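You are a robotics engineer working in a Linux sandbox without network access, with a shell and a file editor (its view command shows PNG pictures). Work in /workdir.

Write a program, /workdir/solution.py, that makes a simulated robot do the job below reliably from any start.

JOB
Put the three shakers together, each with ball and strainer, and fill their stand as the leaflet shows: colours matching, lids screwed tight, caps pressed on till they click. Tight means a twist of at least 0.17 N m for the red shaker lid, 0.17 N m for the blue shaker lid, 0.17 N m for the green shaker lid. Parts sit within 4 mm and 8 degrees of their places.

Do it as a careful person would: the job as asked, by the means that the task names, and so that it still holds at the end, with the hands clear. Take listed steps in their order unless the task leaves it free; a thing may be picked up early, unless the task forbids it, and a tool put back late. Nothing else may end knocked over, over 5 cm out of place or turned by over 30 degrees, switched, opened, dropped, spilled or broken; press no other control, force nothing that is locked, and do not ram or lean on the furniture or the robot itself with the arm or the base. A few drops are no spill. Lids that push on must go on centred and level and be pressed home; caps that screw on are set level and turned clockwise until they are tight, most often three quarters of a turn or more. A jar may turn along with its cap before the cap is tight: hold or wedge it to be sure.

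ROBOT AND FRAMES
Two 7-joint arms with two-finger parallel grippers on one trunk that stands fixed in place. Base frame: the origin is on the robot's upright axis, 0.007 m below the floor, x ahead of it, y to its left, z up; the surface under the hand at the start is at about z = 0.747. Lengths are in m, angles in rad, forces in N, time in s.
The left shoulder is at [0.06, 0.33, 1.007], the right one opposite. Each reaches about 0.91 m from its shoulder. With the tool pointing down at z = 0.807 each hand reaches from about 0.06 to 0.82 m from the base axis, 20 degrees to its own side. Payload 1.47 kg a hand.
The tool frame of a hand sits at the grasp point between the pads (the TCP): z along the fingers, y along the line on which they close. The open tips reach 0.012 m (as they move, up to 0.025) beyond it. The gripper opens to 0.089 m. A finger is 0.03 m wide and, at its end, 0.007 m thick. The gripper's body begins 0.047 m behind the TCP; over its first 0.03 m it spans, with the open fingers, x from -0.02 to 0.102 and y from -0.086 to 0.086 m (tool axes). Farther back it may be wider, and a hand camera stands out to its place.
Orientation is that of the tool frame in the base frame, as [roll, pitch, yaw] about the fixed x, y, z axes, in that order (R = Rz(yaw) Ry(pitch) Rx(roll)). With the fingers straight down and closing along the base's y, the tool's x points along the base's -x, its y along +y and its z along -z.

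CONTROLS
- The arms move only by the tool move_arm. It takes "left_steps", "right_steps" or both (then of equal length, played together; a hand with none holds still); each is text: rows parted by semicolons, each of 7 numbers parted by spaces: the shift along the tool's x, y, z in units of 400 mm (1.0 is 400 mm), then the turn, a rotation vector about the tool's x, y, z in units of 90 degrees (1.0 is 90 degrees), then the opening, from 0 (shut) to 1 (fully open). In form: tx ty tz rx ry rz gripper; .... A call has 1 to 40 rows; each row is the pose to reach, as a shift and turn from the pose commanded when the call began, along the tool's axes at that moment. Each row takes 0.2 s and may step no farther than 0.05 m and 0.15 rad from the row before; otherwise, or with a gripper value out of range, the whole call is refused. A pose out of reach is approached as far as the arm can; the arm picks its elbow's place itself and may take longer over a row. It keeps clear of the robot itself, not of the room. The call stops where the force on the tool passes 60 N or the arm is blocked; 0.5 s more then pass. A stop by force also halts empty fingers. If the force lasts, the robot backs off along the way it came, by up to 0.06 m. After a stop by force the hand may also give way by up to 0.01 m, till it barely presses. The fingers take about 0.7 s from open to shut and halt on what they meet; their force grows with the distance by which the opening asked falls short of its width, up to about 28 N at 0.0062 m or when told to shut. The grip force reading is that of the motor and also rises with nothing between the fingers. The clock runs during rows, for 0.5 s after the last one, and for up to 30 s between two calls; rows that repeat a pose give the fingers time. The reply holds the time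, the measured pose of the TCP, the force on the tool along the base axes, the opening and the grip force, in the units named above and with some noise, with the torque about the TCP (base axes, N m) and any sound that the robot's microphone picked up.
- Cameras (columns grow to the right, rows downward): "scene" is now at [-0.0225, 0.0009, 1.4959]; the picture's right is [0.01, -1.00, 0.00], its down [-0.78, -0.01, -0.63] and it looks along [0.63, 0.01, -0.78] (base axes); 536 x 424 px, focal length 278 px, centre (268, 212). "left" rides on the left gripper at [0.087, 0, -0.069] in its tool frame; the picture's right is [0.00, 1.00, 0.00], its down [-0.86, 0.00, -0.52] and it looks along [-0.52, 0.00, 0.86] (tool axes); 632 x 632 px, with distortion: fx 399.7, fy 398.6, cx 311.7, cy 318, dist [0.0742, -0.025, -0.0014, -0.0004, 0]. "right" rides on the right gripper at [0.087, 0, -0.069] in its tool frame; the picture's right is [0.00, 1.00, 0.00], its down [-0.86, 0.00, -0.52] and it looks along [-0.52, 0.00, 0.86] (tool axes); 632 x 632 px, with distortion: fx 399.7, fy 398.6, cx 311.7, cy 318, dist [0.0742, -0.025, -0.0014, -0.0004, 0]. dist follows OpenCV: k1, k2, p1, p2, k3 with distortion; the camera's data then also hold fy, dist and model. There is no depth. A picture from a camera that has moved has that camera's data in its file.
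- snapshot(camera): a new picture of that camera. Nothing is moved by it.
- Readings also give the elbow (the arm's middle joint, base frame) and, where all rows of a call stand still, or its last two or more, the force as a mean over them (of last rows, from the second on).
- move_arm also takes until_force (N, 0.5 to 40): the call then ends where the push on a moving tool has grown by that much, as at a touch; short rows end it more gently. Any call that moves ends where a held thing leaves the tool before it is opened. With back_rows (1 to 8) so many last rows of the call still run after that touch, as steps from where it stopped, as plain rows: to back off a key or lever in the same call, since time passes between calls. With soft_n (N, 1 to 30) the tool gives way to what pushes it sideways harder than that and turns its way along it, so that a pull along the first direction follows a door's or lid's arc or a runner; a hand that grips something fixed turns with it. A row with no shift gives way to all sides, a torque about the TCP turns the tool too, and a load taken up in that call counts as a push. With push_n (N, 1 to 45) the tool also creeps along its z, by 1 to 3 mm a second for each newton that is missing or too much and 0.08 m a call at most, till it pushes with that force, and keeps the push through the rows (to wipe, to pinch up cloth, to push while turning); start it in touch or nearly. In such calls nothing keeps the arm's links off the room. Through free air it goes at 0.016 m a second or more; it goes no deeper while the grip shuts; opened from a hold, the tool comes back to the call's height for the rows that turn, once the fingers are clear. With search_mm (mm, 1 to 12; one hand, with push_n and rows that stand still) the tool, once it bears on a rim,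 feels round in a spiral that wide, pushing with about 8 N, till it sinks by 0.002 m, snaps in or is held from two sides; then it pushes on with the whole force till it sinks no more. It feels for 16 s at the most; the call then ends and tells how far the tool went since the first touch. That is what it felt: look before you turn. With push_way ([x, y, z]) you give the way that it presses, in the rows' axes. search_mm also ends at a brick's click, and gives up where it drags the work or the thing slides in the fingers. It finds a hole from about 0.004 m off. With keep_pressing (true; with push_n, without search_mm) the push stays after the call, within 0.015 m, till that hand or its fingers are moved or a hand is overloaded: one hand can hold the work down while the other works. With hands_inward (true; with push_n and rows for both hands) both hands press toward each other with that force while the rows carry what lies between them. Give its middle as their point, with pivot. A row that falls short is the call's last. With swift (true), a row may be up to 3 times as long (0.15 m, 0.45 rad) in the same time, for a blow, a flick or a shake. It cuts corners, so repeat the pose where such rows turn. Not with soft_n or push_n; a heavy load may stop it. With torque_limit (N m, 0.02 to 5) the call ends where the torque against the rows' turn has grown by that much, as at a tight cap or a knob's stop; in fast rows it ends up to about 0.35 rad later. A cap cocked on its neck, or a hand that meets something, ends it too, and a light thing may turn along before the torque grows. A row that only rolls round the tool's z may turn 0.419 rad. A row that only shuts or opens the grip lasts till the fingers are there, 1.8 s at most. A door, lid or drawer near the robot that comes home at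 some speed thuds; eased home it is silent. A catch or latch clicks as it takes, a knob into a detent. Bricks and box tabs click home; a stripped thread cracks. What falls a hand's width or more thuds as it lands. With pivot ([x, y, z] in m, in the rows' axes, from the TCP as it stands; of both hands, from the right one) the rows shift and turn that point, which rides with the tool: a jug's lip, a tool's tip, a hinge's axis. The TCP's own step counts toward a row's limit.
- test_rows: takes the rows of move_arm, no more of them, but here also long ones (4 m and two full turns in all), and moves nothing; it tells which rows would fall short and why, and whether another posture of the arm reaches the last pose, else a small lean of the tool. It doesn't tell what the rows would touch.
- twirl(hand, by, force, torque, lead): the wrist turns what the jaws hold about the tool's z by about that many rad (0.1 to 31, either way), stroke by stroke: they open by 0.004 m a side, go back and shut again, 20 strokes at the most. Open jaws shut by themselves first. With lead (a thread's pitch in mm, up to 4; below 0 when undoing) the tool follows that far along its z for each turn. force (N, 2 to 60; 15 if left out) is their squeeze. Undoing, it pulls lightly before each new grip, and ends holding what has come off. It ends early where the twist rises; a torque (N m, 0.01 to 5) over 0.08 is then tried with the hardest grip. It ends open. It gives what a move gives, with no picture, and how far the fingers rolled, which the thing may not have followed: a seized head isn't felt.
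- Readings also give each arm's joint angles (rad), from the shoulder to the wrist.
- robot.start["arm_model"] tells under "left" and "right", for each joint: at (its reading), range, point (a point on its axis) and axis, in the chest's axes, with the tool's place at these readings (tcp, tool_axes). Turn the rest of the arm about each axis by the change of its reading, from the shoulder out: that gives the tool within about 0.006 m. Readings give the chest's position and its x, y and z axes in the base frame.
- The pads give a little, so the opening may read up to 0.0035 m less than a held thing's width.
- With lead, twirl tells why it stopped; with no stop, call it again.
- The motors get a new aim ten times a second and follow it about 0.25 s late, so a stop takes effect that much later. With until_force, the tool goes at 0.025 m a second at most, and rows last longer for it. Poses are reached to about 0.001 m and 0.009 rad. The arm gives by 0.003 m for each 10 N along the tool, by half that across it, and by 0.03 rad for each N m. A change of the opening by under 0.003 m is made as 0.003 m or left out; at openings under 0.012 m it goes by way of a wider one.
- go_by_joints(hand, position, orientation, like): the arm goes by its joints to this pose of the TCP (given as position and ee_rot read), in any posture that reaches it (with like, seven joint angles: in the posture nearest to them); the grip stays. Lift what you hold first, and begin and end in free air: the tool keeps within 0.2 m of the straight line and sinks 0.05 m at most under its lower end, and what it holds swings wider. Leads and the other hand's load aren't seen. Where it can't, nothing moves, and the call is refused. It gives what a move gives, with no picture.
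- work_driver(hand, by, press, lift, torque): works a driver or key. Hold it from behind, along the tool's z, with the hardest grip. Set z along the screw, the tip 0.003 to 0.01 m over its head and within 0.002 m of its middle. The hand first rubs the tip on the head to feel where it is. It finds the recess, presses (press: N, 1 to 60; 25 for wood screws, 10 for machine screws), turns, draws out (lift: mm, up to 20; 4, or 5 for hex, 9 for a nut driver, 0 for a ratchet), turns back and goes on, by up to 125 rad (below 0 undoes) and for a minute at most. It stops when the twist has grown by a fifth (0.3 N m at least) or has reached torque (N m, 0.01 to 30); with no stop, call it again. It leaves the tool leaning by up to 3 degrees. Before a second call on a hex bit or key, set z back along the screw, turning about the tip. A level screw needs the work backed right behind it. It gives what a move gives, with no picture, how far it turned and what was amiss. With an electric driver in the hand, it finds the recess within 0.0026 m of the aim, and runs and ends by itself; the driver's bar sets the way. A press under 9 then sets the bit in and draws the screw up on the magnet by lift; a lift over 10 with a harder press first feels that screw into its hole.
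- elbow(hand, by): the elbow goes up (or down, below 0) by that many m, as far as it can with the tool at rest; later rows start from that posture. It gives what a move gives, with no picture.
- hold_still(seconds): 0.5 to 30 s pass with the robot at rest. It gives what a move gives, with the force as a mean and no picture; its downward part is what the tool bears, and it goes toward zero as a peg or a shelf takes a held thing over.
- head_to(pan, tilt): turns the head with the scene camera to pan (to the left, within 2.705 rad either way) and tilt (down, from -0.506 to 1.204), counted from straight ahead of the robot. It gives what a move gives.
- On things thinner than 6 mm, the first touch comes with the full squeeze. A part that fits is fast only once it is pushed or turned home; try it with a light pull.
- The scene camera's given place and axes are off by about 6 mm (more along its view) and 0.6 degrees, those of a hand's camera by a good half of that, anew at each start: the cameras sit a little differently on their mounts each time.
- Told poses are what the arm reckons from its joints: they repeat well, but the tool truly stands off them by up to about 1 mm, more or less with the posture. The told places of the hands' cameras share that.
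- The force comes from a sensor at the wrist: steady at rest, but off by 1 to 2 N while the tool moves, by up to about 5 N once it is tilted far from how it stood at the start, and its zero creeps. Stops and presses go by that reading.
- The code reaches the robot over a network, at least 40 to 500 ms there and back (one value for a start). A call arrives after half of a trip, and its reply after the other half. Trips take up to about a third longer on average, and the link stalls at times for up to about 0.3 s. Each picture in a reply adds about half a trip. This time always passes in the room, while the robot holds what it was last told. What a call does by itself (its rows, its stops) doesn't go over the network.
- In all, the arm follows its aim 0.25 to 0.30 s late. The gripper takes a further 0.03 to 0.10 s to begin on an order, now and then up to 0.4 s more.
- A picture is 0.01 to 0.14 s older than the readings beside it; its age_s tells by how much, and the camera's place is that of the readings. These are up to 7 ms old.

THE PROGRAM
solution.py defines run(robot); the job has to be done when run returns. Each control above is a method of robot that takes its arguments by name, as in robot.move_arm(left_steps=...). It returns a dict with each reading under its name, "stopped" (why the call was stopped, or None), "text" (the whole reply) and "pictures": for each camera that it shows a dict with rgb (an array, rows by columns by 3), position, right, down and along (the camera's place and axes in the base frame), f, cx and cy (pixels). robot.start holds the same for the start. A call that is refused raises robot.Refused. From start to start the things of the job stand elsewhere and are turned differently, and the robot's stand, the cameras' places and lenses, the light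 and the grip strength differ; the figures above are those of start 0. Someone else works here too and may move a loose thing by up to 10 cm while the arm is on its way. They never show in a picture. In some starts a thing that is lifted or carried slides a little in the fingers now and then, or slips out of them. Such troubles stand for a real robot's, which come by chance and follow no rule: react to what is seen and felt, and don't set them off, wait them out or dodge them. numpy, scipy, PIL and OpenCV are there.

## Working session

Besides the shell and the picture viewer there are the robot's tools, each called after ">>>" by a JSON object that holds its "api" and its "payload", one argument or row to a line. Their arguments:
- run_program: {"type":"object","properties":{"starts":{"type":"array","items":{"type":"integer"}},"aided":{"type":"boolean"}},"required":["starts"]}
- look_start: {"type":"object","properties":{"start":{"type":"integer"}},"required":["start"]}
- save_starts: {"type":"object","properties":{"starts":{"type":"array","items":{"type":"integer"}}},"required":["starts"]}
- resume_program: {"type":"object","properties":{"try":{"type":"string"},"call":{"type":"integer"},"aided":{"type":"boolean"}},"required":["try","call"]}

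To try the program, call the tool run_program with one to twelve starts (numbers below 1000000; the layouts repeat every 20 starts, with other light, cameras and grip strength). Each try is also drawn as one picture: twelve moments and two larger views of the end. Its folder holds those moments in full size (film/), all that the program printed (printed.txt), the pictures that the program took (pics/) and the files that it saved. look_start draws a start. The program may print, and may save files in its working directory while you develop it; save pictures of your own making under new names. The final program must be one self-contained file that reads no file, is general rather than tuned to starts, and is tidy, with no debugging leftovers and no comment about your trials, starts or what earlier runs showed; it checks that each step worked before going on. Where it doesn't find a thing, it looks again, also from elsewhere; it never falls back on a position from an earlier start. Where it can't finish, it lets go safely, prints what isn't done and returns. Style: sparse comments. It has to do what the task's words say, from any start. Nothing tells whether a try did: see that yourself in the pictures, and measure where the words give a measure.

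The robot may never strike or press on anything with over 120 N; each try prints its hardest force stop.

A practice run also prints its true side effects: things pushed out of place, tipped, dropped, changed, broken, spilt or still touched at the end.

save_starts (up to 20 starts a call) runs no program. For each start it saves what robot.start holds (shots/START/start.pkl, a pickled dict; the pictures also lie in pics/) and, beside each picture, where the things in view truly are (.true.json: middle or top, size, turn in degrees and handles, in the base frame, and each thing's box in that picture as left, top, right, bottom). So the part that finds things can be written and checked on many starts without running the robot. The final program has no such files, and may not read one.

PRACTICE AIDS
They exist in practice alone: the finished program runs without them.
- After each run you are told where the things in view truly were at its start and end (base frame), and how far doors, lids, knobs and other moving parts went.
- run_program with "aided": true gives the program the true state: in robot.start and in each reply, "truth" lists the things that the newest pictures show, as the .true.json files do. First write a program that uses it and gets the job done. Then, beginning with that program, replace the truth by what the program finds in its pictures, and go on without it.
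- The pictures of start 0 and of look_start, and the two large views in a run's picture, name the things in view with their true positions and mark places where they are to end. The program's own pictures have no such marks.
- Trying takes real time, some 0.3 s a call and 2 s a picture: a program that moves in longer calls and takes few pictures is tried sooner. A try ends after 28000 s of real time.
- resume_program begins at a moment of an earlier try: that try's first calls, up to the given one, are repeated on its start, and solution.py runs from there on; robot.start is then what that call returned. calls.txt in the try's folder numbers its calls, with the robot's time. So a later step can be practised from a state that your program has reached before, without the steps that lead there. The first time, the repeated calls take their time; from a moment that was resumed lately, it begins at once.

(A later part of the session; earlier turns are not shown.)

```bash
cd /workdir && cat src/b_vision.py
```

```text
class Camera:
    """What has been learnt about a camera: its shift and turn on the mount, and its colour cast."""

    def __init__(self):
        self.mount = np.zeros(6)
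        self.gains = np.ones(3, np.float32)


class View:
    def __init__(self, picture, camera, tool=None, width=OPEN):
        self.picture, self.camera, self.tool, self.width = picture, camera, tool, width
        self.told_axes = Rotation.from_matrix(np.array([picture[k] for k in ("right", "down", "along")]).T).as_matrix()
        self.told_eye = np.array(picture["position"], float)
        self.inks = {}
        self.clear = self.finger_mask()

    @property
    def eye(self):
        return self.told_eye + self.told_axes @ self.camera.mount[:3]

    def project(self, points, nudge=0.0):
        pic, mount = self.picture, self.camera.mount + nudge
        q = ((points - self.told_eye) @ self.told_axes - mount[:3]) @ turn(mount[3:])
        depth = np.maximum(q[..., 2], np.hypot(q[..., 0], q[..., 1]) / 1.7)
        x, y = q[..., 0] / depth, q[..., 1] / depth
        k1, k2, p1, p2, k3 = pic.get("dist", (0, 0, 0, 0, 0))
        rr = x * x + y * y
        edge = np.minimum(rr, 1.5)
        k = 1 + edge * (k1 + edge * (k2 + edge * k3))
        u = pic["cx"] + pic["f"] * (x * k + 2 * p1 * x * y + p2 * (rr + 2 * x * x))
        v = pic["cy"] + pic.get("fy", pic["f"]) * (y * k + p1 * (rr + 2 * y * y) + 2 * p2 * x * y)
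        return np.stack([u, v], -1)

    def finger_mask(self):
        mask = np.ones(self.picture["rgb"].shape[:2], np.uint8)
        if self.tool is not None:
            place, axes = self.tool
            y, z = self.width / 2, tip_length(self.width)
            pad = corners((-0.0155, 0.0155), (y, y + 0.008), (z, z - 0.05))
            back = corners((-0.0155, 0.0155), (y, y + 0.014), (z - 0.014, z - 0.05))
            link = np.vstack([corners((-0.013, 0.013), (y, y + 0.02), (z - 0.041, z - 0.07)),
                              corners((-0.013, 0.013), (y + 0.047,), (z - 0.065, z - 0.09))])
            for side in (1, -1):
                for block in (pad, back, link):
                    hull = cv2.convexHull(self.project(block * (1, side, 1) @ axes.T + place).astype(np.int32))
                    cv2.fillConvexPoly(mask, hull, 0)
        margin = 7 if self.camera.mount.any() or self.tool is None else 31
        return cv2.erode(mask, np.ones((margin, margin), np.uint8)).astype(np.float32)

    def ink(self, name):
        """A picture that is high on things of the named colour."""
        if name not in self.inks:
            r, g, b = cv2.split(cv2.GaussianBlur(self.picture["rgb"].astype(np.float32), (0, 0), 0.8) * self.camera.gains)
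            formulas = {"red": lambda: np.minimum(r - 2 * g + b, r - np.maximum(g, b)),
                        "green": lambda: g - np.maximum(r, b),
                        "blue": lambda: b - np.maximum(r, g),
                        "wood": lambda: np.minimum(r - b, 3 * np.minimum(g - b, r - g)),
                        "tint": lambda: np.ptp([r, g, b], axis=0),
                        "black": lambda: 400 - (r + g + b) / 3,
                        "white": lambda: (r + g + b) / 3}
            self.inks[name] = np.maximum(formulas[name](), 0)
        return self.inks[name]

    def pixel_size(self, point):
        return np.linalg.norm(point - self.eye) / self.picture["f"]


def sample(image, pixels):
    pixels = pixels.astype(np.float32).reshape(len(pixels), -1, 2)
    return cv2.remap(image, pixels[..., 0], pixels[..., 1], cv2.INTER_LINEAR)


def disc(radius):
    size = 2 * int(round(radius)) + 1
    return cv2.getStructuringElement(cv2.MORPH_ELLIPSE, (size, size))


class Plan:
    """A view drawn onto a level plane, as if seen from straight above."""

    def __init__(self, view, z, centre, half, step=0.001, stretch=np.eye(2)):
        self.view, self.z, self.step, self.stretch = view, z, step, stretch
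        self.origin = np.array(centre[:2]) - stretch @ (half, half)
        grid = np.mgrid[:int(2 * half / step), :int(2 * half / step)].T @ (step * stretch) + self.origin
        self.pixels = view.project(np.dstack([grid, np.full(grid.shape[:2], z)]))
        self.clear = sample(view.clear, self.pixels) > 0.99
        self.light = self.ink("white")

    def ink(self, name):
        return sample(self.view.ink(name), self.pixels)

    def share(self, name):
        return self.ink(name) / (self.light + 6) * self.clear

    def point(self, cell):
        return np.array([*(self.origin + self.stretch @ cell * self.step), self.z])

    def shadow(self, thing):
        """The cells that the thing covers."""
        mask, eye = np.zeros(self.clear.shape, np.uint8), self.view.eye
        for r, z0, z1 in DRUMS[thing.kind]:
            way = thing.world(np.vstack([circle(r, z0, n=25), circle(r, z1, n=25)])) - eye
            cells = (eye[:2] + way[:, :2] * (self.z - eye[2]) / np.minimum(way[:, 2:], -0.01) - self.origin) / self.step
            cv2.fillConvexPoly(mask, cv2.convexHull(np.round(cells).astype(np.int32)), 1)
        return (mask > 0) & self.clear

    def ring_match(self, radii):
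        """How well each cell does as the centre of rings that are bright inside (outside, if negative)."""
        log = np.log(self.light + 8)
        slope = np.dstack([cv2.Sobel(log, -1, 1, 0), cv2.Sobel(log, -1, 0, 1)]) / 8
        slope *= (cv2.erode(self.clear.astype(np.uint8), disc(2)) / (np.linalg.norm(slope, axis=2) + 0.025))[..., None]
        n = int(max(np.abs(radii)) / self.step) + 3
        way = np.mgrid[-n:n + 1, -n:n + 1].T
        bands = sum(np.sign(r) * np.exp(-(np.linalg.norm(way, axis=2) - abs(r) / self.step) ** 2) for r in radii)
        kernel = -unit(way) * (bands / np.abs(bands).sum())[..., None]
        return sum(cv2.filter2D(slope[..., i], -1, kernel[..., i]) for i in (0, 1))

    def peaks(self, score, least, apart=0.015):
        best = cv2.dilate(score, np.ones((2 * int(apart / self.step) + 1,) * 2, np.uint8))
        return [(float(score[r, c]), self.point((c, r))) for r, c in np.argwhere((score >= best) & (score > least))]


def spot_coloured(plan, colour, kinds):
    """Things of one colour, told apart by how their silhouettes cover the coloured patches."""
    share, found = plan.share(colour), []
    masks = [cv2.morphologyEx((share > least).astype(np.uint8), cv2.MORPH_OPEN, disc(2)) for least in (0.14, 0.24, 0.36)]
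    for contour in (c for mask in masks for c in cv2.findContours(mask, cv2.RETR_EXTERNAL, cv2.CHAIN_APPROX_SIMPLE)[0]):
        if cv2.contourArea(contour) * plan.step ** 2 < 3e-4:
            continue
        patch = cv2.drawContours(np.zeros_like(masks[0]), [contour], -1, 1, -1) > 0
        centre = plan.point(np.argwhere(patch).mean(0)[::-1])
        tried = []
        for kind in kinds:
            thing = Thing(kind, colour, centre)
            scale = 1 - thing.height / 2 / (plan.view.eye[2] - plan.z)
            thing.foot = centre + (1 - scale) * (plan.view.eye - centre) * (1, 1, 0)
            for _ in range(4):
                shadow = plan.shadow(thing)
                if not 0.4 < shadow.sum() / patch.sum() < 2.5:
                    break
                tried.append(((shadow & patch).sum() / (shadow | patch).sum(), thing))
                thing = replace(thing, foot=thing.foot + scale * (centre - plan.point(np.argwhere(shadow).mean(0)[::-1])))
        score, thing = max(tried, key=lambda t: t[0], default=(0, None))
        if score > 0.7:
            found.append((score, thing))
    return [(score, thing) for score, thing in found if not any(s > score and gap(t.foot, thing.foot) < 0.03 for s, t in found)]


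def spot_balls(view, floor, centre, half):
    """Round patches of fine bright wire with plain table around them."""
    radius = DRUMS["ball"][0][0]
    slope = (centre[:2] - view.eye[:2]) / (view.eye[2] - floor - radius)
    stretch = np.eye(2) + np.outer(unit(slope), unit(slope)) * (np.sqrt(1 + slope @ slope) - 1)
    plan = Plan(view, floor + radius, centre, half, stretch=stretch)
    grey, clear = np.clip(plan.light, 0, 255).astype(np.uint8), cv2.erode(plan.clear.astype(np.uint8), disc(1))
    ground = cv2.medianBlur(grey, 45) + np.float32(10)
    swing = (cv2.morphologyEx(grey, cv2.MORPH_CLOSE, disc(3)) - cv2.morphologyEx(grey, cv2.MORPH_OPEN, disc(3))) / ground
    busy = np.where(clear, np.clip(swing / 0.13 - 0.35, 0, 1), np.float32(0.4))
    glint = cv2.morphologyEx(grey, cv2.MORPH_TOPHAT, disc(3)) / ground * (grey + np.float32(10) > 1.04 * ground) * clear
    out = np.linalg.norm(np.mgrid[-26:27, -26:27], axis=0) * plan.step
    inside, around = (out < radius) * (0.3 + out / radius), (out > radius + 0.002) & (out < radius + 0.009)
    score = cv2.filter2D(busy, -1, inside / inside.sum() - around / around.sum())
    score *= np.minimum(cv2.blur((glint > 0.06).astype(np.float32), (31, 31)) / 0.06, 1)
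    score *= (cv2.blur(np.float32(plan.share("tint") > 0.2), (101, 101)) < 0.45) & (ground < 1.55 * np.percentile(view.ink("white")[::4, ::4], 75))
    return [(s, Thing("ball", "wire", p - UP * radius)) for s, p in plan.peaks(score, 0.25)]


def spot(view, kind, floor, centre, half, colours=COLOURS):
    """Likely upright things of one kind that stand at the height floor, as (score, thing)."""
    if kind == "ball":
        return spot_balls(view, floor, centre, half)
    if kind in ("strainer", "tub"):
        z, radii, least = (0.003, (0.0225, -0.0195, 0.0135, -0.011), 0.3) if kind == "strainer" else (0.084, (0.027,), 0.42)
        plan = Plan(view, floor + z, centre, half)
        return [(s, Thing(kind, "white", p - UP * z)) for s, p in plan.peaks(plan.ring_match(radii), least)]
    plan = Plan(view, floor, centre, half + 0.1, 0.0015)
    kinds = ("cap", "lid", kind if "shaker" in kind else "cup")
    return [hit for colour in colours for hit in spot_coloured(plan, colour, kinds)]


@dataclass
class Edges:
    """Points of a thing's outline, with the edge that the picture shows near each."""
    view: View
    points: np.ndarray
    normals: np.ndarray
    targets: np.ndarray
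    looked: int

    def errors(self, thing, nudge=0.0):
        return ((self.view.project(thing.world(self.points), nudge) - self.targets) * self.normals).sum(1)


def find_edges(view, thing, reach, others=()):
    reach = max(2.5, reach / view.pixel_size(thing.middle))
    offsets = np.arange(-np.ceil(reach) - 1.5, np.ceil(reach) + 1.6, 0.5)
    eye, parts, looked = view.eye, [], 0
    others = [other for other in others if other.hides(np.linspace(thing.foot, thing.at(thing.height), 5), eye, thing.radius).any()]
    for line, ink in thing.outline(eye):
        points = (line[1:] + line[:-1]) / 2
        world = thing.world(points)
        pixels = view.project(world)
        normals = unit(np.diff(view.project(thing.world(line)), axis=0))[:, ::-1] * (-1, 1)
        strips = pixels[:, None] + offsets[:, None] * normals[:, None]
        shown = sample(view.clear, strips).min(1) > 0.99
        if shown.any():
            shown &= ~thing.hides(world, eye, -0.0005)
            for other in others:
                shown &= ~other.hides(world, eye, 0.002)
        profile = sample(view.ink(ink), strips)
        fall = profile[:, :-2] - profile[:, 2:]
        before, here, after = fall[:, :-2], fall[:, 1:-1], fall[:, 2:]
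        merit = here * (here >= before) * (here > after) * np.exp(-0.7 * (offsets[2:-2] / reach) ** 2)
        at = np.arange(len(points)), merit.argmax(1)
        shift = offsets[2:-2][at[1]] + 0.25 * (after[at] - before[at]) / np.maximum(2 * here[at] - before[at] - after[at], 1e-6)
        good = shown & (merit[at] > 0.6 + 0.012 * sample(view.ink("white"), pixels)[:, 0])
        parts.append((points[good], normals[good], (pixels + shift[:, None] * normals)[good]))
        looked += shown.sum()
    return Edges(view, *map(np.concatenate, zip(*parts)), looked)


def slopes(function):
    """Derivatives of a function of a small shift and turn."""
    here = function(np.zeros(6))
    return np.stack([(function(step) - here) / 1e-5 for step in np.eye(6) * 1e-5], -1)


def robust_step(jacobian, errors, drift, spread):
    """The step that cancels the errors (pixels), held back by the expected spread of each unknown."""
    step, stiffness = np.zeros(len(spread)), 1 / np.maximum(spread, 1e-7) ** 2
    for scale in (4.0, 2.0, 1.0, 0.6, 0.6):
        weighted = jacobian.T / (1 + ((errors + jacobian @ step) / scale) ** 2)
        step = -np.linalg.solve(weighted @ jacobian + np.diag(stiffness), weighted @ errors + stiffness * drift)
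    return step


def fit(views, thing, spread, reach=0.005, others=(), frame=np.eye(3)):
    """Snaps a thing's outline onto the pictures. Gives the thing and the share of the outline that was found."""
    if thing.kind == "ball":
        hits = [hit for view in views if gap(view.eye, thing.foot) < 0.36 for hit in spot_balls(view, thing.foot[2], thing.foot, 0.06)]
        rated = agree(views, [hit for hit in hits if gap(hit[1].foot, thing.foot) < 2 * reach], others)
        return rated[0][::-1] if rated else (thing, 0.0)
    drift, basis = np.zeros(6), np.kron(np.eye(2), frame)
    for share in (1, 0.7, 0.4, 0.2, 0.1):
        found = [find_edges(view, thing, reach * share, others) for view in views]
        views = [edges.view for edges in found if edges.looked] or views[:1]

        def errors(step):
            moved = thing.moved(basis @ step)
            return np.concatenate([edges.errors(moved) for edges in found])

        step = robust_step(slopes(errors), errors(np.zeros(6)), drift, np.array(spread, float))
        thing, drift = thing.moved(basis @ step), drift + step
    close = sum((np.abs(e.errors(thing)) < max(1.2, 0.0006 / e.view.pixel_size(thing.middle))).sum() for e in found)
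    looked = sum(edges.looked for edges in found)
    # A load may hide nearly all of the stand, which then has the benefit of the doubt.
    return thing, (close + (thing.kind == "stand") * 0.5 * max(30 - looked, 0)) / max(looked, 30)


def calibrate(views, things):
    """Adjusts the cameras' mounts, the table's height and the things' places until all views agree."""
    cameras = list(dict.fromkeys(view.camera for view in views))
    marks = [thing for thing in things if thing.kind in ("stand", "lid", "cap", "strainer", "tub")]
    first = 6 * len(cameras)
    spread = np.array(([0.003] * 3 + [0.006] * 3) * len(cameras) + [0.02] * (3 * len(marks) + 1))
    sights = [(i, thing, view) for i, thing in enumerate(marks) for view in views]
    sights += [(None, Fingers("fingers", "black", *view.tool), View(view.picture, view.camera)) for view in views]
    for reach in (0.008, 0.006, 0.004, 0.003, 0.002, 0.001, 0.001):
        rows, errors = [], []
        for i, thing, view in sights:
            edges = find_edges(view, thing, reach / 2) if i is None else find_edges(view, thing, reach, set(things) - {thing})
            if len(edges.points) < 20:
                continue
            block, k = np.zeros((len(edges.points), len(spread))), 6 * cameras.index(view.camera)
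            block[:, k:k + 6] = slopes(lambda step: edges.errors(thing, step))
            if i is not None:
                by_thing = slopes(lambda step: edges.errors(thing.moved(step)))
                block[:, first + 3 * i:first + 3 * i + 3] = by_thing[:, (0, 1, 5)] * (1, 1, thing.kind == "stand")
                block[:, -1] = by_thing[:, 2]
            rows.append(block)
            errors.append(edges.errors(thing))
        drift = np.concatenate([camera.mount for camera in cameras] + [np.zeros(len(spread) - first)])
        step = robust_step(np.vstack(rows), np.concatenate(errors), drift, spread)
        for k, camera in enumerate(cameras):
            camera.mount = camera.mount + step[6 * k:6 * k + 6]
        for thing, (x, y, yaw) in zip(marks, step[first:-1].reshape(-1, 3)):
            thing.foot, thing.axes = thing.foot + (x, y, 0), turn(UP * yaw) @ thing.axes
        for thing in things:
            thing.foot = thing.foot + UP * step[-1]
    for view in views:
        view.clear = view.finger_mask()
    return np.median(np.abs(np.concatenate(errors)))


def balance_colours(views, floor):
    """Takes the table for grey."""
    for camera in {view.camera for view in views}:
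        own, tones = [view for view in views if view.camera is camera], []
        for view in own:
            plan = Plan(view, floor, (0.56, 0.0), 0.16, 0.004)
            tones.append(sample(view.picture["rgb"], plan.pixels)[plan.clear] + 1.0)
        tones = np.vstack(tones)
        camera.gains = np.median(tones.mean(1, keepdims=True) / tones, axis=0).astype(np.float32)
        for view in own:
            view.inks.clear()


def spot_stand(views, floor):
    """The best match of the stand's rectangle to the wood colour in all views."""
    plans = [Plan(view, floor + BOXES["stand"][2], (0.66, 0.0), 0.6, 0.003) for view in views]
    seen = sum(plan.clear for plan in plans)
    wood = sum(np.clip(plan.share("wood") / 0.3 - 0.5, 0, 1) for plan in plans) / np.maximum(seen, 1)
    way, best = np.mgrid[-68:69, -68:69].T * plans[0].step, (0, None)
    for yaw in np.radians(np.arange(0, 180, 2)):
        out = (np.abs(way @ turn(UP * yaw)[:2, :2]) - BOXES["stand"][:2]).max(2)
        inside, around = (out < 0) & (out > -0.016), (out > 0) & (out < 0.016)
        score = cv2.filter2D(wood.astype(np.float32), -1, inside / inside.sum() - around / around.sum())
        _, top, _, cell = cv2.minMaxLoc(score)
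        if top > best[0]:
            best = top, Thing("stand", "wood", plans[0].point(cell) - UP * BOXES["stand"][2], turn(UP * yaw))
    if best[0] < 0.45:
        return None

    def labels_seen(stand):
        side = [view for view in views if stand.local(view.eye)[1] < -0.1]
        return sum(sample(view.ink(colour), view.project(stand.world(corners([HOLES[colour][0]], [-0.045], (0.008, 0.016, 0.024))))).sum()
                   for view in side for colour in COLOURS)

    return max(best[1], replace(best[1], axes=best[1].axes * (-1, -1, 1)), key=labels_seen)


def spot_leaflet(view, floor):
    """The best match of the leaflet's outline to a bright sheet in the picture."""
    a, b, h = BOXES["leaflet"]
    edge = np.vstack([line[2::5] for line, _ in Thing("leaflet", "white", np.zeros(3)).outline(UP)]) - UP * h
    inward = -0.007 * np.sign(edge) * (np.abs(edge) > (a - 1e-6, b - 1e-6, 1))
    middles = corners(np.arange(0.6, 1.15, 0.007), np.arange(-0.6, 0.6, 0.007), [floor + b * np.sin(LEAFLET_LEAN)])
    log, best = np.log(view.ink("white") + 8), (0, None)
    for yaw in np.radians(np.arange(-120, -59, 3)):
        axes = turn(UP * yaw) @ turn((LEAFLET_LEAN, 0, 0))
        inner, outer = (sample(log, view.project(middles[:, None] + (edge + s * inward) @ axes.T)) for s in (1, -1))
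        score = (np.clip((inner - outer) / 0.25, -1, 1) * (outer > 0)).mean(1)
        if score.max() > best[0]:
            best = score.max(), Thing("leaflet", "white", middles[score.argmax()] - h * axes[:, 2], axes)
    return best[1] if best[0] > 0.45 else None


def wire_in(view, cup):
    """How much the brightness varies on the cup's floor, seen from above."""
    light = Plan(view, cup.foot[2] + 0.021, cup.foot, 0.011, 0.0005).light
    return light.std() / (light.mean() + 6)


def shows(view, thing, others):
    points = thing.world(circle(thing.radius, thing.height / 2, n=9))
    hidden = sum(other.hides(points, view.eye, 0.0) for other in others)
    return gap(view.eye, thing.foot) < 0.36 and np.all(sample(view.clear, view.project(points)) > 0.99) and not np.any(hidden)


def agree(views, hits, others):
    """Merges the hits of several views and rates each place by the views that should show it, best first."""
    hits = [(score, thing) for score, thing in hits if all(other.distance(thing.middle) > thing.radius * 0.85 for other in others)]
    rated = []
    while hits:
        groups = [[hit for hit in hits if gap(hit[1].foot, thing.foot) < 0.012] for _, thing in hits]
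        group = max(groups, key=lambda g: sum(score for score, _ in g))
        hits = [hit for hit in hits if hit not in group]
        thing = replace(group[0][1], foot=np.median([t.foot for _, t in group], axis=0))
        chances = max(len(group), sum(shows(view, thing, others) for view in views))
        rated.append((sum(score for score, _ in group) / min(chances + 1, len(views)), thing))
    return sorted(rated, key=lambda hit: -hit[0])
```

```bash
cd /workdir && cat src/c_motion.py src/d_table.py
```

```text
@dataclass
class Pose:
    """A tool pose with level jaws: the fingers lean outward by the tilt, in the direction of the yaw."""
    place: np.ndarray
    yaw: float = 0.0
    tilt: float = 0.0

    @property
    def axes(self):
        c, s, ct, st = np.cos(self.yaw), np.sin(self.yaw), np.cos(self.tilt), np.sin(self.tilt)
        return np.array([[c * ct, s, c * st], [s * ct, -c, s * st], [st, 0, -ct]])

    @property
    def ahead(self):
        return np.array([np.cos(self.yaw), np.sin(self.yaw), 0.0])

    def shifted(self, by):
        return replace(self, place=self.place + by)

    def towards(self, end, step, swing):
        """Even steps from here to the end pose."""
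        way, yaw, tilt = end.place - self.place, end.yaw - self.yaw, end.tilt - self.tilt
        n = 1 + int(max(np.linalg.norm(way) / step, np.hypot(yaw, tilt) / swing))
        return [Pose(self.place + s * way, self.yaw + s * yaw, self.tilt + s * tilt) for s in np.arange(1, n + 1) / n]


def grip_pose(thing, yaw, tilt, grip=None):
    width, height, depth = grip or GRIPS[thing.kind]
    lowest = FINGER_ROOM + depth * np.cos(tilt) + 0.015 * abs(np.sin(tilt))
    pose = Pose(thing.at(max(height, lowest)), yaw, tilt)
    return pose.shifted(pose.axes[:, 2] * (depth - tip_length(width)))


def eye_pose(eye, yaw, tilt):
    pose = Pose(np.array(eye, float), yaw, tilt)
    return pose.shifted(-pose.axes @ CAMERA)


@cache
def hand_points(width):
    y, tip = width / 2, tip_length(width)
    blocks = (((-0.015, 0.015), (y, y + 0.007), (tip - 0.012, tip), 0.008),
              ((-0.015, 0.015), (y, y + 0.014), (tip - 0.042, tip - 0.012), 0.015),
              ((-0.015, 0.015), (y, y + 0.021), (tip - 0.06, tip - 0.042), 0.015),
              ((-0.02, 0.02), (0.01, y + 0.043), (-0.085, -0.047), 0.02),
              ((-0.055, 0.04), (0.012, 0.052), (-0.325, -0.077), 0.026),
              ((0.02, 0.112), (0.008, 0.025), (-0.11, -0.053), 0.02))
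    half = np.vstack([corners(*(np.linspace(a, b, 2 + int((b - a) / step - 0.01)) for a, b in spans))
                      for *spans, step in blocks])
    return np.vstack([half, half * (1, -1, 1)])


class Link:
    """The robot and its latest readings."""

    def __init__(self, robot):
        self.robot, self.reply = robot, robot.start

    def ask(self, control, **arguments):
        try:
            return getattr(self.robot, control)(**arguments)
        except self.robot.Refused as refusal:
            raise Trouble(f"{control} was refused ({refusal})") from None

    def move(self, control, **arguments):
        self.reply = self.ask(control, **arguments)
        return self.reply

    def picture(self, camera):
        return self.ask("snapshot", camera=camera)["pictures"][camera]


class Hand:
    def __init__(self, link, name):
        self.link, self.name, self.side = link, name, SIDES[name]
        self.shoulder = np.array([0.06, 0.33 * self.side, 1.007])
        self.home = Pose(np.array([0.3, 0.5 * self.side, 1.1]))
        self.camera = Camera()
        self.opening = OPEN
        self.load = self.in_hand = self.aim = self.pose = None
        self.heard = ""
        self.sync(self.roll)

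    def reading(self, name):
        return np.array(self.link.reply[f"{self.name}_{name}"], float)

    def sync(self, yaw):
        """Takes the measured pose for the commanded one, with the full turns of this yaw."""
        place, axes = self.aim = self.tool
        measured = np.arctan2(axes[0, 1], -axes[1, 1])
        self.pose = Pose(place, measured + 2 * np.pi * np.round((yaw - measured) / (2 * np.pi)), np.arctan2(axes[2, 0], -axes[2, 2]))

    @property
    def roll(self):
        return self.side * self.reading("joint angles")[6]

    @property
    def tool(self):
        return self.reading("position"), Rotation.from_euler("xyz", self.reading("ee_rot")).as_matrix()

    @property
    def links(self):
        """Points inside the wrist and the forearm, from the joint angles."""
        model, joints = self.link.robot.start["arm_model"][self.name], []
        axes, shift = np.eye(3), np.array(self.link.robot.start["chest position"])
        for point, axis, angle in zip(model["point"], model["axis"], self.reading("joint angles") - model["at"]):
            joints.append((axes @ point + shift, self.side * axes @ axis))
            axes = axes @ turn(np.multiply(axis, angle))
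            shift = joints[-1][0] - axes @ point
        (_, back), (wrist, outward) = joints[4:6]
        return wrist + np.array([(0, -0.025), (0, 0.055), (0.06, 0.055), (0.11, 0.03), (0.15, 0), (0.22, 0), (0.3, 0)]) @ (back, outward)

    def take(self, thing):
        """Notes where the thing sits in the fingers."""
        place, axes = self.tool
        self.heard = ""
        self.load, self.in_hand = thing, replace(thing, foot=(thing.foot - place) @ axes, axes=axes.T @ thing.axes)

    def carrying(self, foot, yaw, lean=0.0):
        """The pose that holds the load with its foot at this place, upright or leaning back."""
        axis = self.in_hand.axes[:, 2]
        pose = Pose(foot, yaw, np.arctan2(axis[0], -axis[2]) + lean)
        return pose.shifted(-pose.axes @ self.in_hand.foot)

    def look(self):
        return View(self.link.picture(self.name), self.camera, self.tool, float(self.reading("width")))

    def play(self, poses, **options):
        place, axes = self.aim
        rows = np.array([(*(pose.place - place) @ axes / 0.4, *Rotation.from_matrix(axes.T @ pose.axes).as_rotvec() / (np.pi / 2))
                         for pose in poses])
        parts = 1 + int(max(np.linalg.norm(rows[0, :3]) / 0.12, np.linalg.norm(rows[0, 3:]) / 0.094))
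        rows = np.vstack([np.outer(np.arange(1, parts) / parts, rows[0]), rows])
        steps = ";".join(" ".join(f"{value:.6f}" for value in (*row, min(self.opening / OPEN, 1.0))) for row in rows)
        reply = self.link.move("move_arm", **{f"{self.name}_steps": steps}, **options)
        place, axes = self.tool
        self.pose = poses[-1]
        self.heard += reply["text"].partition("heard:")[2].partition("\n")[0]
        miss = place - self.pose.place, Rotation.from_matrix(axes @ self.pose.axes.T).as_rotvec()
        arrived = not reply["stopped"] and np.linalg.norm(miss[0]) < 0.005 and np.linalg.norm(miss[1]) < 0.05
        if arrived:
            # Each call lands with its own small error, so only a part of the miss belongs to the aim.
            self.aim = self.pose.place + 0.4 * miss[0], turn(0.4 * miss[1]) @ self.pose.axes
        else:
            self.sync(min(poses, key=lambda pose: np.linalg.norm(pose.place - place) + np.linalg.norm(pose.axes - axes)).yaw)
        if self.load:
            self.load.foot, self.load.axes = place + axes @ self.in_hand.foot, axes @ self.in_hand.axes
            if self.reading("width") < GRIPS[self.load.kind][0] - 0.007:
                lost, self.load = self.load, None
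                raise Trouble(f"the {lost} slipped out of the fingers")
        return arrived

    def follow(self, path, step=0.035, swing=0.13, **options):
        """Moves through the poses and tells whether it got to the last."""
        poses = [pose for start, end in zip([self.pose] + path, path) for pose in start.towards(end, step, swing)]
        poses.append(path[-1])
        count = min(38, int(2.8 / swing))
        return all(self.play(poses[i:i + count], **options) for i in range(0, len(poses), count))

    def go(self, *path, **options):
        if not self.follow(list(path), **options):
            raise Trouble(f"the {self.name} arm fell short ({self.link.reply['stopped'] or 'out of reach'})")

    def lower(self, pose, step=0.005):
        """Sinks towards the pose until it touches something. Gives the height that is left."""
        for _ in range(4):
            before = self.pose.place[2]
            if self.follow([pose], step=step, swing=0.07, until_force=3 + 200 * step) or before - self.pose.place[2] < 0.0015:
                break
            if self.pose.place[2] - pose.place[2] < 0.005:
                break
        return self.tool[0][2] - pose.place[2]

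    def screw(self, by, torque):
        """Turns what is between the jaws clockwise, stroke by stroke. Tells whether the twist rose to the torque."""
        offset = self.pose.yaw - self.roll
        reply = self.link.move("twirl", hand=self.name, by=by, lead=PITCH * 1000, torque=torque, force=20)
        dev_say(self, f"   twirl {reply['stopped']} {reply.get('fingers rolled')} dz {(self.tool[0][2] - self.pose.place[2]) * 1000:.1f}")  #DEV
        self.sync(offset + self.roll)
        return "torque" in (reply["stopped"] or "")

    def unwind(self):
        """Brings the arm, at home, back into its usual posture."""
        if np.abs(self.reading("joint angles") - REST).max() > 0.6:
            turned = Rotation.from_matrix(self.home.axes).as_euler("xyz")
            self.link.move("go_by_joints", hand=self.name, position=self.home.place.tolist(), orientation=turned.tolist(), like=list(REST))
            self.aim = self.tool

    def raise_elbow(self, height):
        by = height - self.reading("elbow")[2]
        if by > 0.01:
            self.link.move("elbow", hand=self.name, by=float(by))
            self.aim = self.tool

    def jaws(self, opening):
        self.opening = opening
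        self.play([self.pose] * 4)
        return float(self.reading("width"))

    def bearing(self, place):
        return np.arctan2(place[1] - self.shoulder[1], place[0] - self.shoulder[0])

    def wrist(self, pose):
        along = pose.axes[:, 2]
        flange = pose.place - 0.247 * along
        back = self.shoulder - flange
        return flange + 0.076 * unit(back - along * (back @ along))

    def slack(self, pose):
        """How much farther the arm could stretch, or fold. The upper arm doesn't swing inward of straight ahead."""
        way = self.wrist(pose) - self.shoulder
        stretch, inward = np.linalg.norm(way), max(0.11, 0.09 * way[0] - self.side * way[1])
        along = np.sqrt(max(stretch ** 2 - inward ** 2, 0))
        return min(0.338 - np.hypot(along - 0.293, inward - 0.0525), stretch - 0.17)

    def within_reach(self, pose):
        for _ in range(60):
            if self.slack(pose) >= 0:
                break
            inward = np.sign(gap(self.wrist(pose), self.shoulder) - 0.3) * unit((self.shoulder - pose.place) * (1, 1, 0))
            pose = pose.shifted(0.004 * inward)
        return pose

    def clearance(self, pose, width, obstacles, load=None):
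        points = hand_points(round(float(min(width, OPEN)), 3))
        if load:
            points = np.vstack([points, load.skin()])
        points = points @ pose.axes.T + pose.place
        wrist = self.wrist(pose)
        back = unit(self.shoulder + UP * 0.1 - wrist)
        ways = np.outer((0, 0.06, 0.12, 0.18), back), np.outer((-0.07, -0.14), pose.axes[:, 2])
        forearm = wrist + np.vstack(ways) - 0.025 * self.side * np.cross(UP, back)
        spine = pose.place - np.outer((0.04, 0.13, 0.22), pose.axes[:, 2])
        room = 0.1
        for thing in obstacles:
            rough = thing.distance(np.vstack([forearm, spine, points[-1]]))
            room = min(room, rough[:6].min() - 0.065, thing.distance(points).min() if rough[6:].min() < 0.16 else room)
        return room

    def route(self, end, obstacles):
        """The lowest way to the pose that keeps clear of things."""
        load = self.in_hand if self.load else None
        width = self.reading("width") if load else max(self.opening, self.reading("width"))
        wanted = min(0.025, *(0.8 * self.clearance(pose, width, obstacles, load) for pose in (self.pose, end)))
        low, best = max(self.pose.place[2], end.place[2]), (-1.0, None)
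        for z in np.arange(low, max(low, 1.12) + 0.05, 0.04):
            turns = [self.pose] + [pose.shifted(UP * (z - pose.place[2])) for pose in (self.pose, end)] + [end]
            legs = [[self.within_reach(pose) for pose in a.towards(b, 0.034, 0.125)] for a, b in zip(turns, turns[1:])]
            room = min(self.clearance(pose, width, obstacles, load) for leg in legs for pose in leg)
            if room > best[0]:
                best = room, [pose for leg in legs for pose in leg + leg[-1:]] + [end]
            if room >= wanted:
                break
        if best[0] < min(0.003, wanted - 0.003):
            raise Trouble(f"there is no clear way for the {self.name} hand")
        return best[1]

    def best_yaw(self, thing, tilt, room, obstacles, budget):
        """The cost and yaw of the best grip on the thing with this tilt, with the jaws opened by room."""
        bearing, best = self.bearing(thing.foot), (np.inf, None)
        for off in sorted(np.arange(-11, 12) * 0.2, key=abs):
            cost = abs(off) * (0.15 + 0.4 * abs(tilt))
            if cost >= min(budget, best[0]) or abs(off * tilt) > 1.1:
                break
            pose = grip_pose(thing, bearing + off, tilt)
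            slack = min(self.slack(pose), self.slack(pose.shifted(UP * HOVER)))
            if slack > 0:
                clear = self.clearance(pose, GRIPS[thing.kind][0] + room, obstacles)
                cost += 12 * max(0, 0.03 - slack) + (max(0, 0.026 - clear) / 0.018) ** 2
                if clear > 0.005 and cost < best[0]:
                    best = cost, pose.yaw
        return best



def seated(thing, base):
    """The thing as it would sit in the stand, on a cup, or at the place of a stand-in of its own kind."""
    if base.kind == "stand":
        foot = base.world(np.array([HOLES[thing.colour][0], 0, HOLE_FLOOR]))
    else:
        foot = base.at(0 if base.kind == thing.kind else SEATS[thing.kind])
    return Thing(thing.kind, thing.colour, foot)


class Table:
    """The things on the table, each where it was last seen."""

    def __init__(self):
        self.floor = 0.745
        self.things = []
        self.area = None
        self.ready = False

    def get(self, kind, colour=None):
        return [thing for thing in self.things if thing.kind == kind and thing.colour in (colour, "white", "wire", "wood")]

    def vessel(self, colour):
        return next(thing for thing in self.things if thing.colour == colour and thing.height > 0.1)

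    def pack(self, vessel, part):
        self.things.remove(part)
        vessel.contents += (part,)
        vessel.kind = STAGES[len(vessel.contents)]

    def besides(self, *some):
        return [thing for thing in self.things if thing not in some]

    @property
    def stand(self):
        return self.get("stand")[0]

    def in_stand(self, thing):
        return self.stand.distance(thing.at(0.01)) < 0

    def in_its_hole(self, thing):
        return np.linalg.norm(thing.foot - seated(thing, self.stand).foot) < 0.008 and thing.lean < 0.1

    def is_loose(self, thing):
        return thing.kind in DRUMS and not self.in_stand(thing)

    def free_places(self, thing, least=0.02):
        """The thing as it would stand at the free places among the parts, roomy and handy ones first."""
        feet = corners(np.arange(0.3, 0.85, 0.02), np.arange(-0.6, 0.6, 0.02), [self.floor])
        feet = feet[[cv2.pointPolygonTest(self.area, (x, y), False) > 0 for x, y, _ in feet]]
        room = np.min([other.distance(feet + UP * 0.002) for other in self.besides(thing)], axis=0) - thing.radius
        cost = np.linalg.norm(feet[:, :2] - (0.5, 0.0), axis=1) + 6 * np.maximum(0, 0.06 - room)
        return [Thing(thing.kind, thing.colour, feet[i]) for i in np.argsort(cost) if room[i] > least]

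    def discover(self, views, overview):
        """Finds all things for the first time, and with them the table's height and the cameras' errors."""
        balance_colours(views, self.floor)
        self.things = [spot_leaflet(overview, self.floor), spot_stand(views, self.floor)]
        if None in self.things:
            raise Trouble("the stand or the leaflet is not to be seen")
        kit = [(kind, colour) for kind in ("cup", "lid", "cap") for colour in COLOURS] + [("tub", "white")] + [("strainer", "white")] * 3
        self.search(views, [Thing(*part, None) for part in kit])
        if calibrate(views, self.things) > 0.8:
            raise Trouble("the views don't agree")
        self.floor = self.stand.foot[2]
        self.things[0] = fit(views + [overview], self.things[0], TURNING, 0.015, self.things[1:])[0]
        self.take_stock(views)
        self.search(views, [Thing("ball", "wire", None) for _ in COLOURS])
        feet = np.vstack([thing.foot for thing in self.things[1:]] + [self.stand.skin()])
        self.area = cv2.convexHull(feet[:, :2].astype(np.float32))

    def confirm(self, views, thing, spread=STANDING, others=None):
        """Looks for a thing at its last place and, if it is there, notes the place anew."""
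        spread, others = TURNING if thing.kind == "stand" else spread, self.besides(thing) if others is None else others
        seen, share = fit(views, thing, spread, 0.004, others)
        if share < 0.75:
            seen, share = max((seen, share), fit(views, thing, spread, 0.012, others), key=lambda result: result[1])
        dev_seen(views, thing, seen, share)  #DEV
        if share > SURE:
            thing.foot, thing.axes = seen.foot, seen.axes
        return share > SURE

    def take_stock(self, views):
        stand = self.stand
        if not self.confirm(views, stand):
            riders = [(thing, stand.local(thing.foot)) for thing in self.things[2:] if self.in_stand(thing)]
            seen = spot_stand(views, self.floor) or stand
            stand.foot, stand.axes = seen.foot, seen.axes
            if not self.confirm(views, stand):
                raise Trouble("the stand is not to be seen")
            for thing, place in riders:
                thing.foot = stand.world(place)
        self.search(views, [thing for thing in self.things[2:] if not self.confirm(views, thing)])

    def search(self, views, missing, centre=None, half=0.36):
        known, hits = self.besides(*missing), {}
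        for thing in missing:
            family = "cup" if thing.kind in ("lid", "cap") else thing.kind
            if family not in hits:
                hits[family] = [hit for view in views for hit in spot(view, family, self.floor, view.eye if centre is None else centre, half)]
            rated = agree(views, [hit for hit in hits[family] if str(hit[1]) == str(thing)], known)
            LOG.append((thing, [round(float(r), 2) for r, _ in rated[:2]], None))  #DEV
            if not rated or rated[0][0] < 0.3:
                raise Trouble(f"the {thing} is not to be seen")
            thing.foot, thing.axes = rated[0][1].foot, rated[0][1].axes
            known.append(thing)
            if thing not in self.things:
                self.things.append(thing)
```

```bash
cd /workdir && sed -n 1,240p src/e_job.py
```

```text
@dataclass
class Choice:
    hand: Hand
    tilt: float
    yaw_from: float
    yaw_to: float


@dataclass
class Hold:
    """A grip on a cup from the side, and the things that have to make room for screwing its lid on."""
    hand: Hand
    pose: Pose
    blocking: list


class Mover:
    """Looks at things and carries them about."""

    def __init__(self, robot):
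        self.link = Link(robot)
        self.hands = [Hand(self.link, name) for name in SIDES]
        self.table = Table()
        self.tried = []

    def other(self, hand):
        return self.hands[hand is self.hands[0]]

    def wake(self):
        for hand in self.hands:
            raised = hand.pose.shifted(UP * (hand.home.place[2] - hand.pose.place[2]))
            hand.go(raised, raised, replace(hand.home, yaw=raised.yaw / 2), hand.home)
            hand.unwind()

    def park(self, hand):
        if hand.pose is not hand.home:
            hand.go(*hand.route(hand.home, self.table.besides(hand.load)))
            hand.unwind()

    def travel(self, hand, pose):
        if self.other(hand).opening:
            self.park(self.other(hand))
        for _ in range(2):
            if hand.follow(hand.route(pose, self.table.besides(hand.load))):
                return
            if self.link.reply["stopped"]:
                break
        raise Trouble(f"the {hand.name} arm fell short")

    def rise(self, hand, height=HOVER):
        hand.follow([hand.within_reach(hand.pose.shifted(UP * height))], step=0.015)

    def survey(self):
        views = []
        for shift in ((0, 0, 0), (0.06, 0.07, -0.02), (-0.06, -0.09, -0.02)):
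            for hand in self.hands:
                self.park(hand)
                hand.opening = OPEN
                for x, y, z, yaw, tilt in SURVEY:
                    eye = (np.array([x, y, z]) + shift) * (1, hand.side, 1)
                    self.travel(hand, hand.within_reach(eye_pose(eye, yaw * hand.side, tilt)))
                    views.append(hand.look())
                self.park(hand)
            try:
                if self.table.area is not None:
                    return self.table.take_stock(views)
                return self.table.discover(views, View(self.link.picture("scene"), Camera()))
            except Trouble as trouble:
                print(f"{trouble}; looking again")
        raise Trouble("not every part could be found")

    def sight(self, view, thing):
        """Notes where the thing is now and tells how far off it was."""
        before = thing.foot
        if not self.table.confirm([view], thing):
            if not self.table.is_loose(thing):
                raise Trouble(f"the {thing} is not where it was")
            self.table.search([view], [thing], thing.foot, 0.14)
            raise Moved(f"the {thing} has moved")
        return gap(before, thing.foot)

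    def choose(self, thing, base, obstacles=None):
        """The best hand and grip to take the thing to its seat on the base, if there is any."""
        obstacles = [other for other in obstacles or self.table.things if other is not thing]
        around_thing = [other for other in obstacles if other.kind in BOXES or gap(other.foot, thing.foot) > 0.012]
        around_seat = [other for other in obstacles if other.kind in BOXES or other is not base]
        least, best = 10.0, None
        for tilt, hand in product([t for t in TILTS if t <= MOST_TILT[thing.kind]], self.hands):
            cost = 1.5 * abs(tilt) + 0.3 * (tilt < 0) + 0.5 * self.tried.count((hand, tilt))
            cost_to, yaw_to = hand.best_yaw(seated(thing, base), tilt, LET_GO, around_seat, least - cost)
            cost_from, yaw_from = hand.best_yaw(thing, tilt, GAPE, around_thing, least - cost - cost_to)
            if cost + cost_to + cost_from < least:
                least, best = cost + cost_to + cost_from, Choice(hand, tilt, yaw_from, yaw_to)
        return best

    def check_arm(self, hand, drop):
        """Makes sure that the arm, as it is posed now, can sink by the drop without touching anything."""
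        links = hand.links - UP * drop
        room = min(links[:, 2].min() - self.table.floor, *(thing.distance(links).min() for thing in self.table.things))
        if room < 0.065: dev_say(hand, f"   ! arm room {room:.3f} {hand.reading('joint angles')}")  #DEV
        if room < LINK_RADIUS + 0.004:
            raise Moved(f"the {hand.name} arm has no room")

    def grasp(self, hand, thing, yaw, tilt, grip=None, hover=HOVER):
        width = (grip or GRIPS[thing.kind])[0]
        hand.opening = width + GAPE
        self.travel(hand, grip_pose(thing, yaw, tilt, grip).shifted(UP * hover))
        if grip is SIDE_GRIP:
            hand.raise_elbow(self.table.floor + 0.4)
        self.sight(hand.look(), thing)
        for drop in np.arange(hover, 0.001, -HOVER):
            self.check_arm(hand, drop)
            if hand.lower(grip_pose(thing, yaw, tilt, grip).shifted(UP * (drop - HOVER))) > 0.004:
                raise Trouble(f"something is in the way at the {thing}")
        from_above = thing.foot
        if self.sight(hand.look(), thing) > (0.008 if thing.kind == "ball" else 0.002):
            hand.go(grip_pose(thing, yaw, tilt, grip))
        else:
            thing.foot = from_above
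        if abs(hand.jaws(0) - width) > 0.004:
            raise Trouble(f"the fingers missed the {thing}")
        if thing.kind != "ball" and not self.table.confirm([hand.look()], thing):
            raise Trouble(f"the {thing} sits badly in the fingers")

    def check_load(self, hand, view):
        """Notes whether the load has slid in the fingers."""
        thing = hand.load
        if thing.kind not in ("ball", "strainer"):
            seen, share = fit([view], thing, SLIDING, 0.006, frame=hand.tool[1])
            dev_held(hand, thing, seen, share)  #DEV
            if share > SURE and max(np.linalg.norm(seen.at(z) - thing.at(z)) for z in (0, thing.height)) > 0.0022:
                thing.foot, thing.axes = seen.foot, seen.axes
                hand.take(thing)

    def set_down(self, hand, base, yaw):
        """Lines the load up over its seat and lowers it until it sits, trying other ways if it catches on a rim."""
        thing = hand.load
        entry = 0.0 if base.kind == thing.kind else base.at(base.height)[2] - seated(thing, base).foot[2]
        beyond = 0.0 if thing.kind == "ball" and entry else 0.006

        def over_seat(height, ahead=0.0, aside=0.0, dip=0.0):
            return hand.carrying(seated(thing, base).foot + turn(UP * yaw) @ (ahead, aside, height), yaw, dip)

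        for attempt, (ahead, aside) in enumerate(NUDGES if entry else NUDGES[:2]):
            self.travel(hand, over_seat(entry + 0.02, -0.05 * (base.kind != "stand" and entry > 0)))
            view = hand.look()
            self.check_load(hand, view)
            if entry:
                self.sight(view, base)
            hand.go(*(over_seat(entry + height, ahead, aside) for height in (0.02, 0.02, 0.009)), step=0.015)
            if entry and (thing.kind == "lid" or (attempt and thing.radius > 0.02)):
                pull = 1 if thing.kind == "lid" else -1
                path = [over_seat(entry + height, ahead + pull * shift, aside, dip) for height, shift, dip in np.repeat(HOOK, 2, axis=0)]
                hand.follow(path, step=0.002, swing=0.04, until_force=3)
            above = hand.lower(over_seat(-beyond, ahead, aside), 0.002) - beyond
            dev_say(hand, f"   set above {above * 1000:.1f}")  #DEV
            if above < (0.5 * entry or 0.009):
                return
            hand.go(over_seat(entry + 0.02, ahead, aside))
        raise Trouble(f"the {thing} doesn't go into its place")

    def let_go(self, hand):
        narrow, hand.load = hand.reading("width") < 0.02, None
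        hand.jaws(hand.reading("width") + (0.007 if narrow else LET_GO))
        self.rise(hand)

    def check_seat(self, hand, thing, base):
        seat = seated(thing, base)
        thing.foot, thing.axes = seat.foot, seat.axes
        if thing.kind == "ball" and base.kind == "cup":
            self.travel(hand, hand.within_reach(eye_pose(base.at(0.3), hand.pose.yaw, max(hand.pose.tilt, 0.45))))
            wire = wire_in(hand.look(), base)
            dev_say(hand, f"   wire {wire:.2f}")  #DEV
            if wire < 0.08:
                raise Trouble(f"the ball is not in the {base}")
        elif base.kind != "shaker":
            if not self.table.confirm([hand.look()], thing, FREE if thing.colour in COLOURS and thing.kind != "cap" else STANDING):
                raise Trouble(f"the {thing} is not in its place")
            if thing.lean > 0.12 or gap(thing.foot, seat.foot) > 0.009 or thing.foot[2] - seat.foot[2] > 0.006:
                raise Moved(f"the {thing} sits askew")
            thing.foot, thing.axes = np.array([*thing.middle[:2], seat.foot[2]]), seat.axes

    def transfer(self, thing, base):
        """Takes the thing to its seat on the base, by way of a free place if no single grip will do."""
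        self.arrange(thing, lambda place: self.choose(place, base, self.table.besides(thing)))
        choice = self.choose(thing, base)
        if choice is None:
            raise Moved(f"the {thing} is hard to get at")
        hand = choice.hand
        dev_say(hand, f"{thing} {thing.foot.round(3)[:2]} -> {base} {seated(thing, base).foot.round(3)[:2]} {hand.name} t{choice.tilt} y{choice.yaw_from:.1f} {choice.yaw_to:.1f}")  #DEV
        self.tried.append((hand, choice.tilt))
        self.grasp(hand, thing, choice.yaw_from, choice.tilt)
        hand.take(thing)
        self.rise(hand)
        self.set_down(hand, base, choice.yaw_to)
        self.let_go(hand)
        self.check_seat(hand, thing, base)
        thing.fast = thing.kind == "cap" and "snap" in hand.heard
        self.tried.clear()

    def arrange(self, thing, suits):
        """Moves the thing to a free place that suits, unless its own does."""
        if not suits(thing):
            self.unblock(thing)
            for place in self.table.free_places(thing):
                if suits(place) and self.choose(thing, place):
                    return self.transfer(thing, place)
            raise Trouble(f"there is no room to handle the {thing}")

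    def unblock(self, thing):
        """Moves neighbours away, the nearest first, until the thing can be gripped."""
        neighbours = [other for other in self.table.besides(thing) if self.table.is_loose(other)]
        for other in sorted(neighbours, key=lambda other: other.distance(thing.middle) - other.height / 3)[:4]:
            if not self.choose(thing, thing) and self.choose(other, other):
                self.arrange(other, lambda at: gap(at.foot, thing.foot) > 0.1 + other.height / 2)
        if not self.choose(thing, thing):
            raise Trouble(f"the {thing} can't be gripped where it is")

    def free_hands(self):
        """Puts down what the hands hold and takes them out of the way."""
        for hand in sorted(self.hands, key=lambda hand: hand.pose.tilt):
            if hand.load:
                self.rise(hand)
                for place in self.table.free_places(hand.load):
                    yaw = hand.best_yaw(place, hand.pose.tilt, LET_GO, self.table.besides(hand.load), 10.0)[1]
                    if yaw is not None:
                        self.set_down(hand, place, yaw)
                        break
            if not hand.opening:
                self.let_go(hand)
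            if hand.pose is not hand.home:
                self.rise(hand, max(0, self.table.floor + 0.24 - hand.pose.place[2]))
            self.park(hand)


class Job(Mover):
    """The leaflet's steps."""
```

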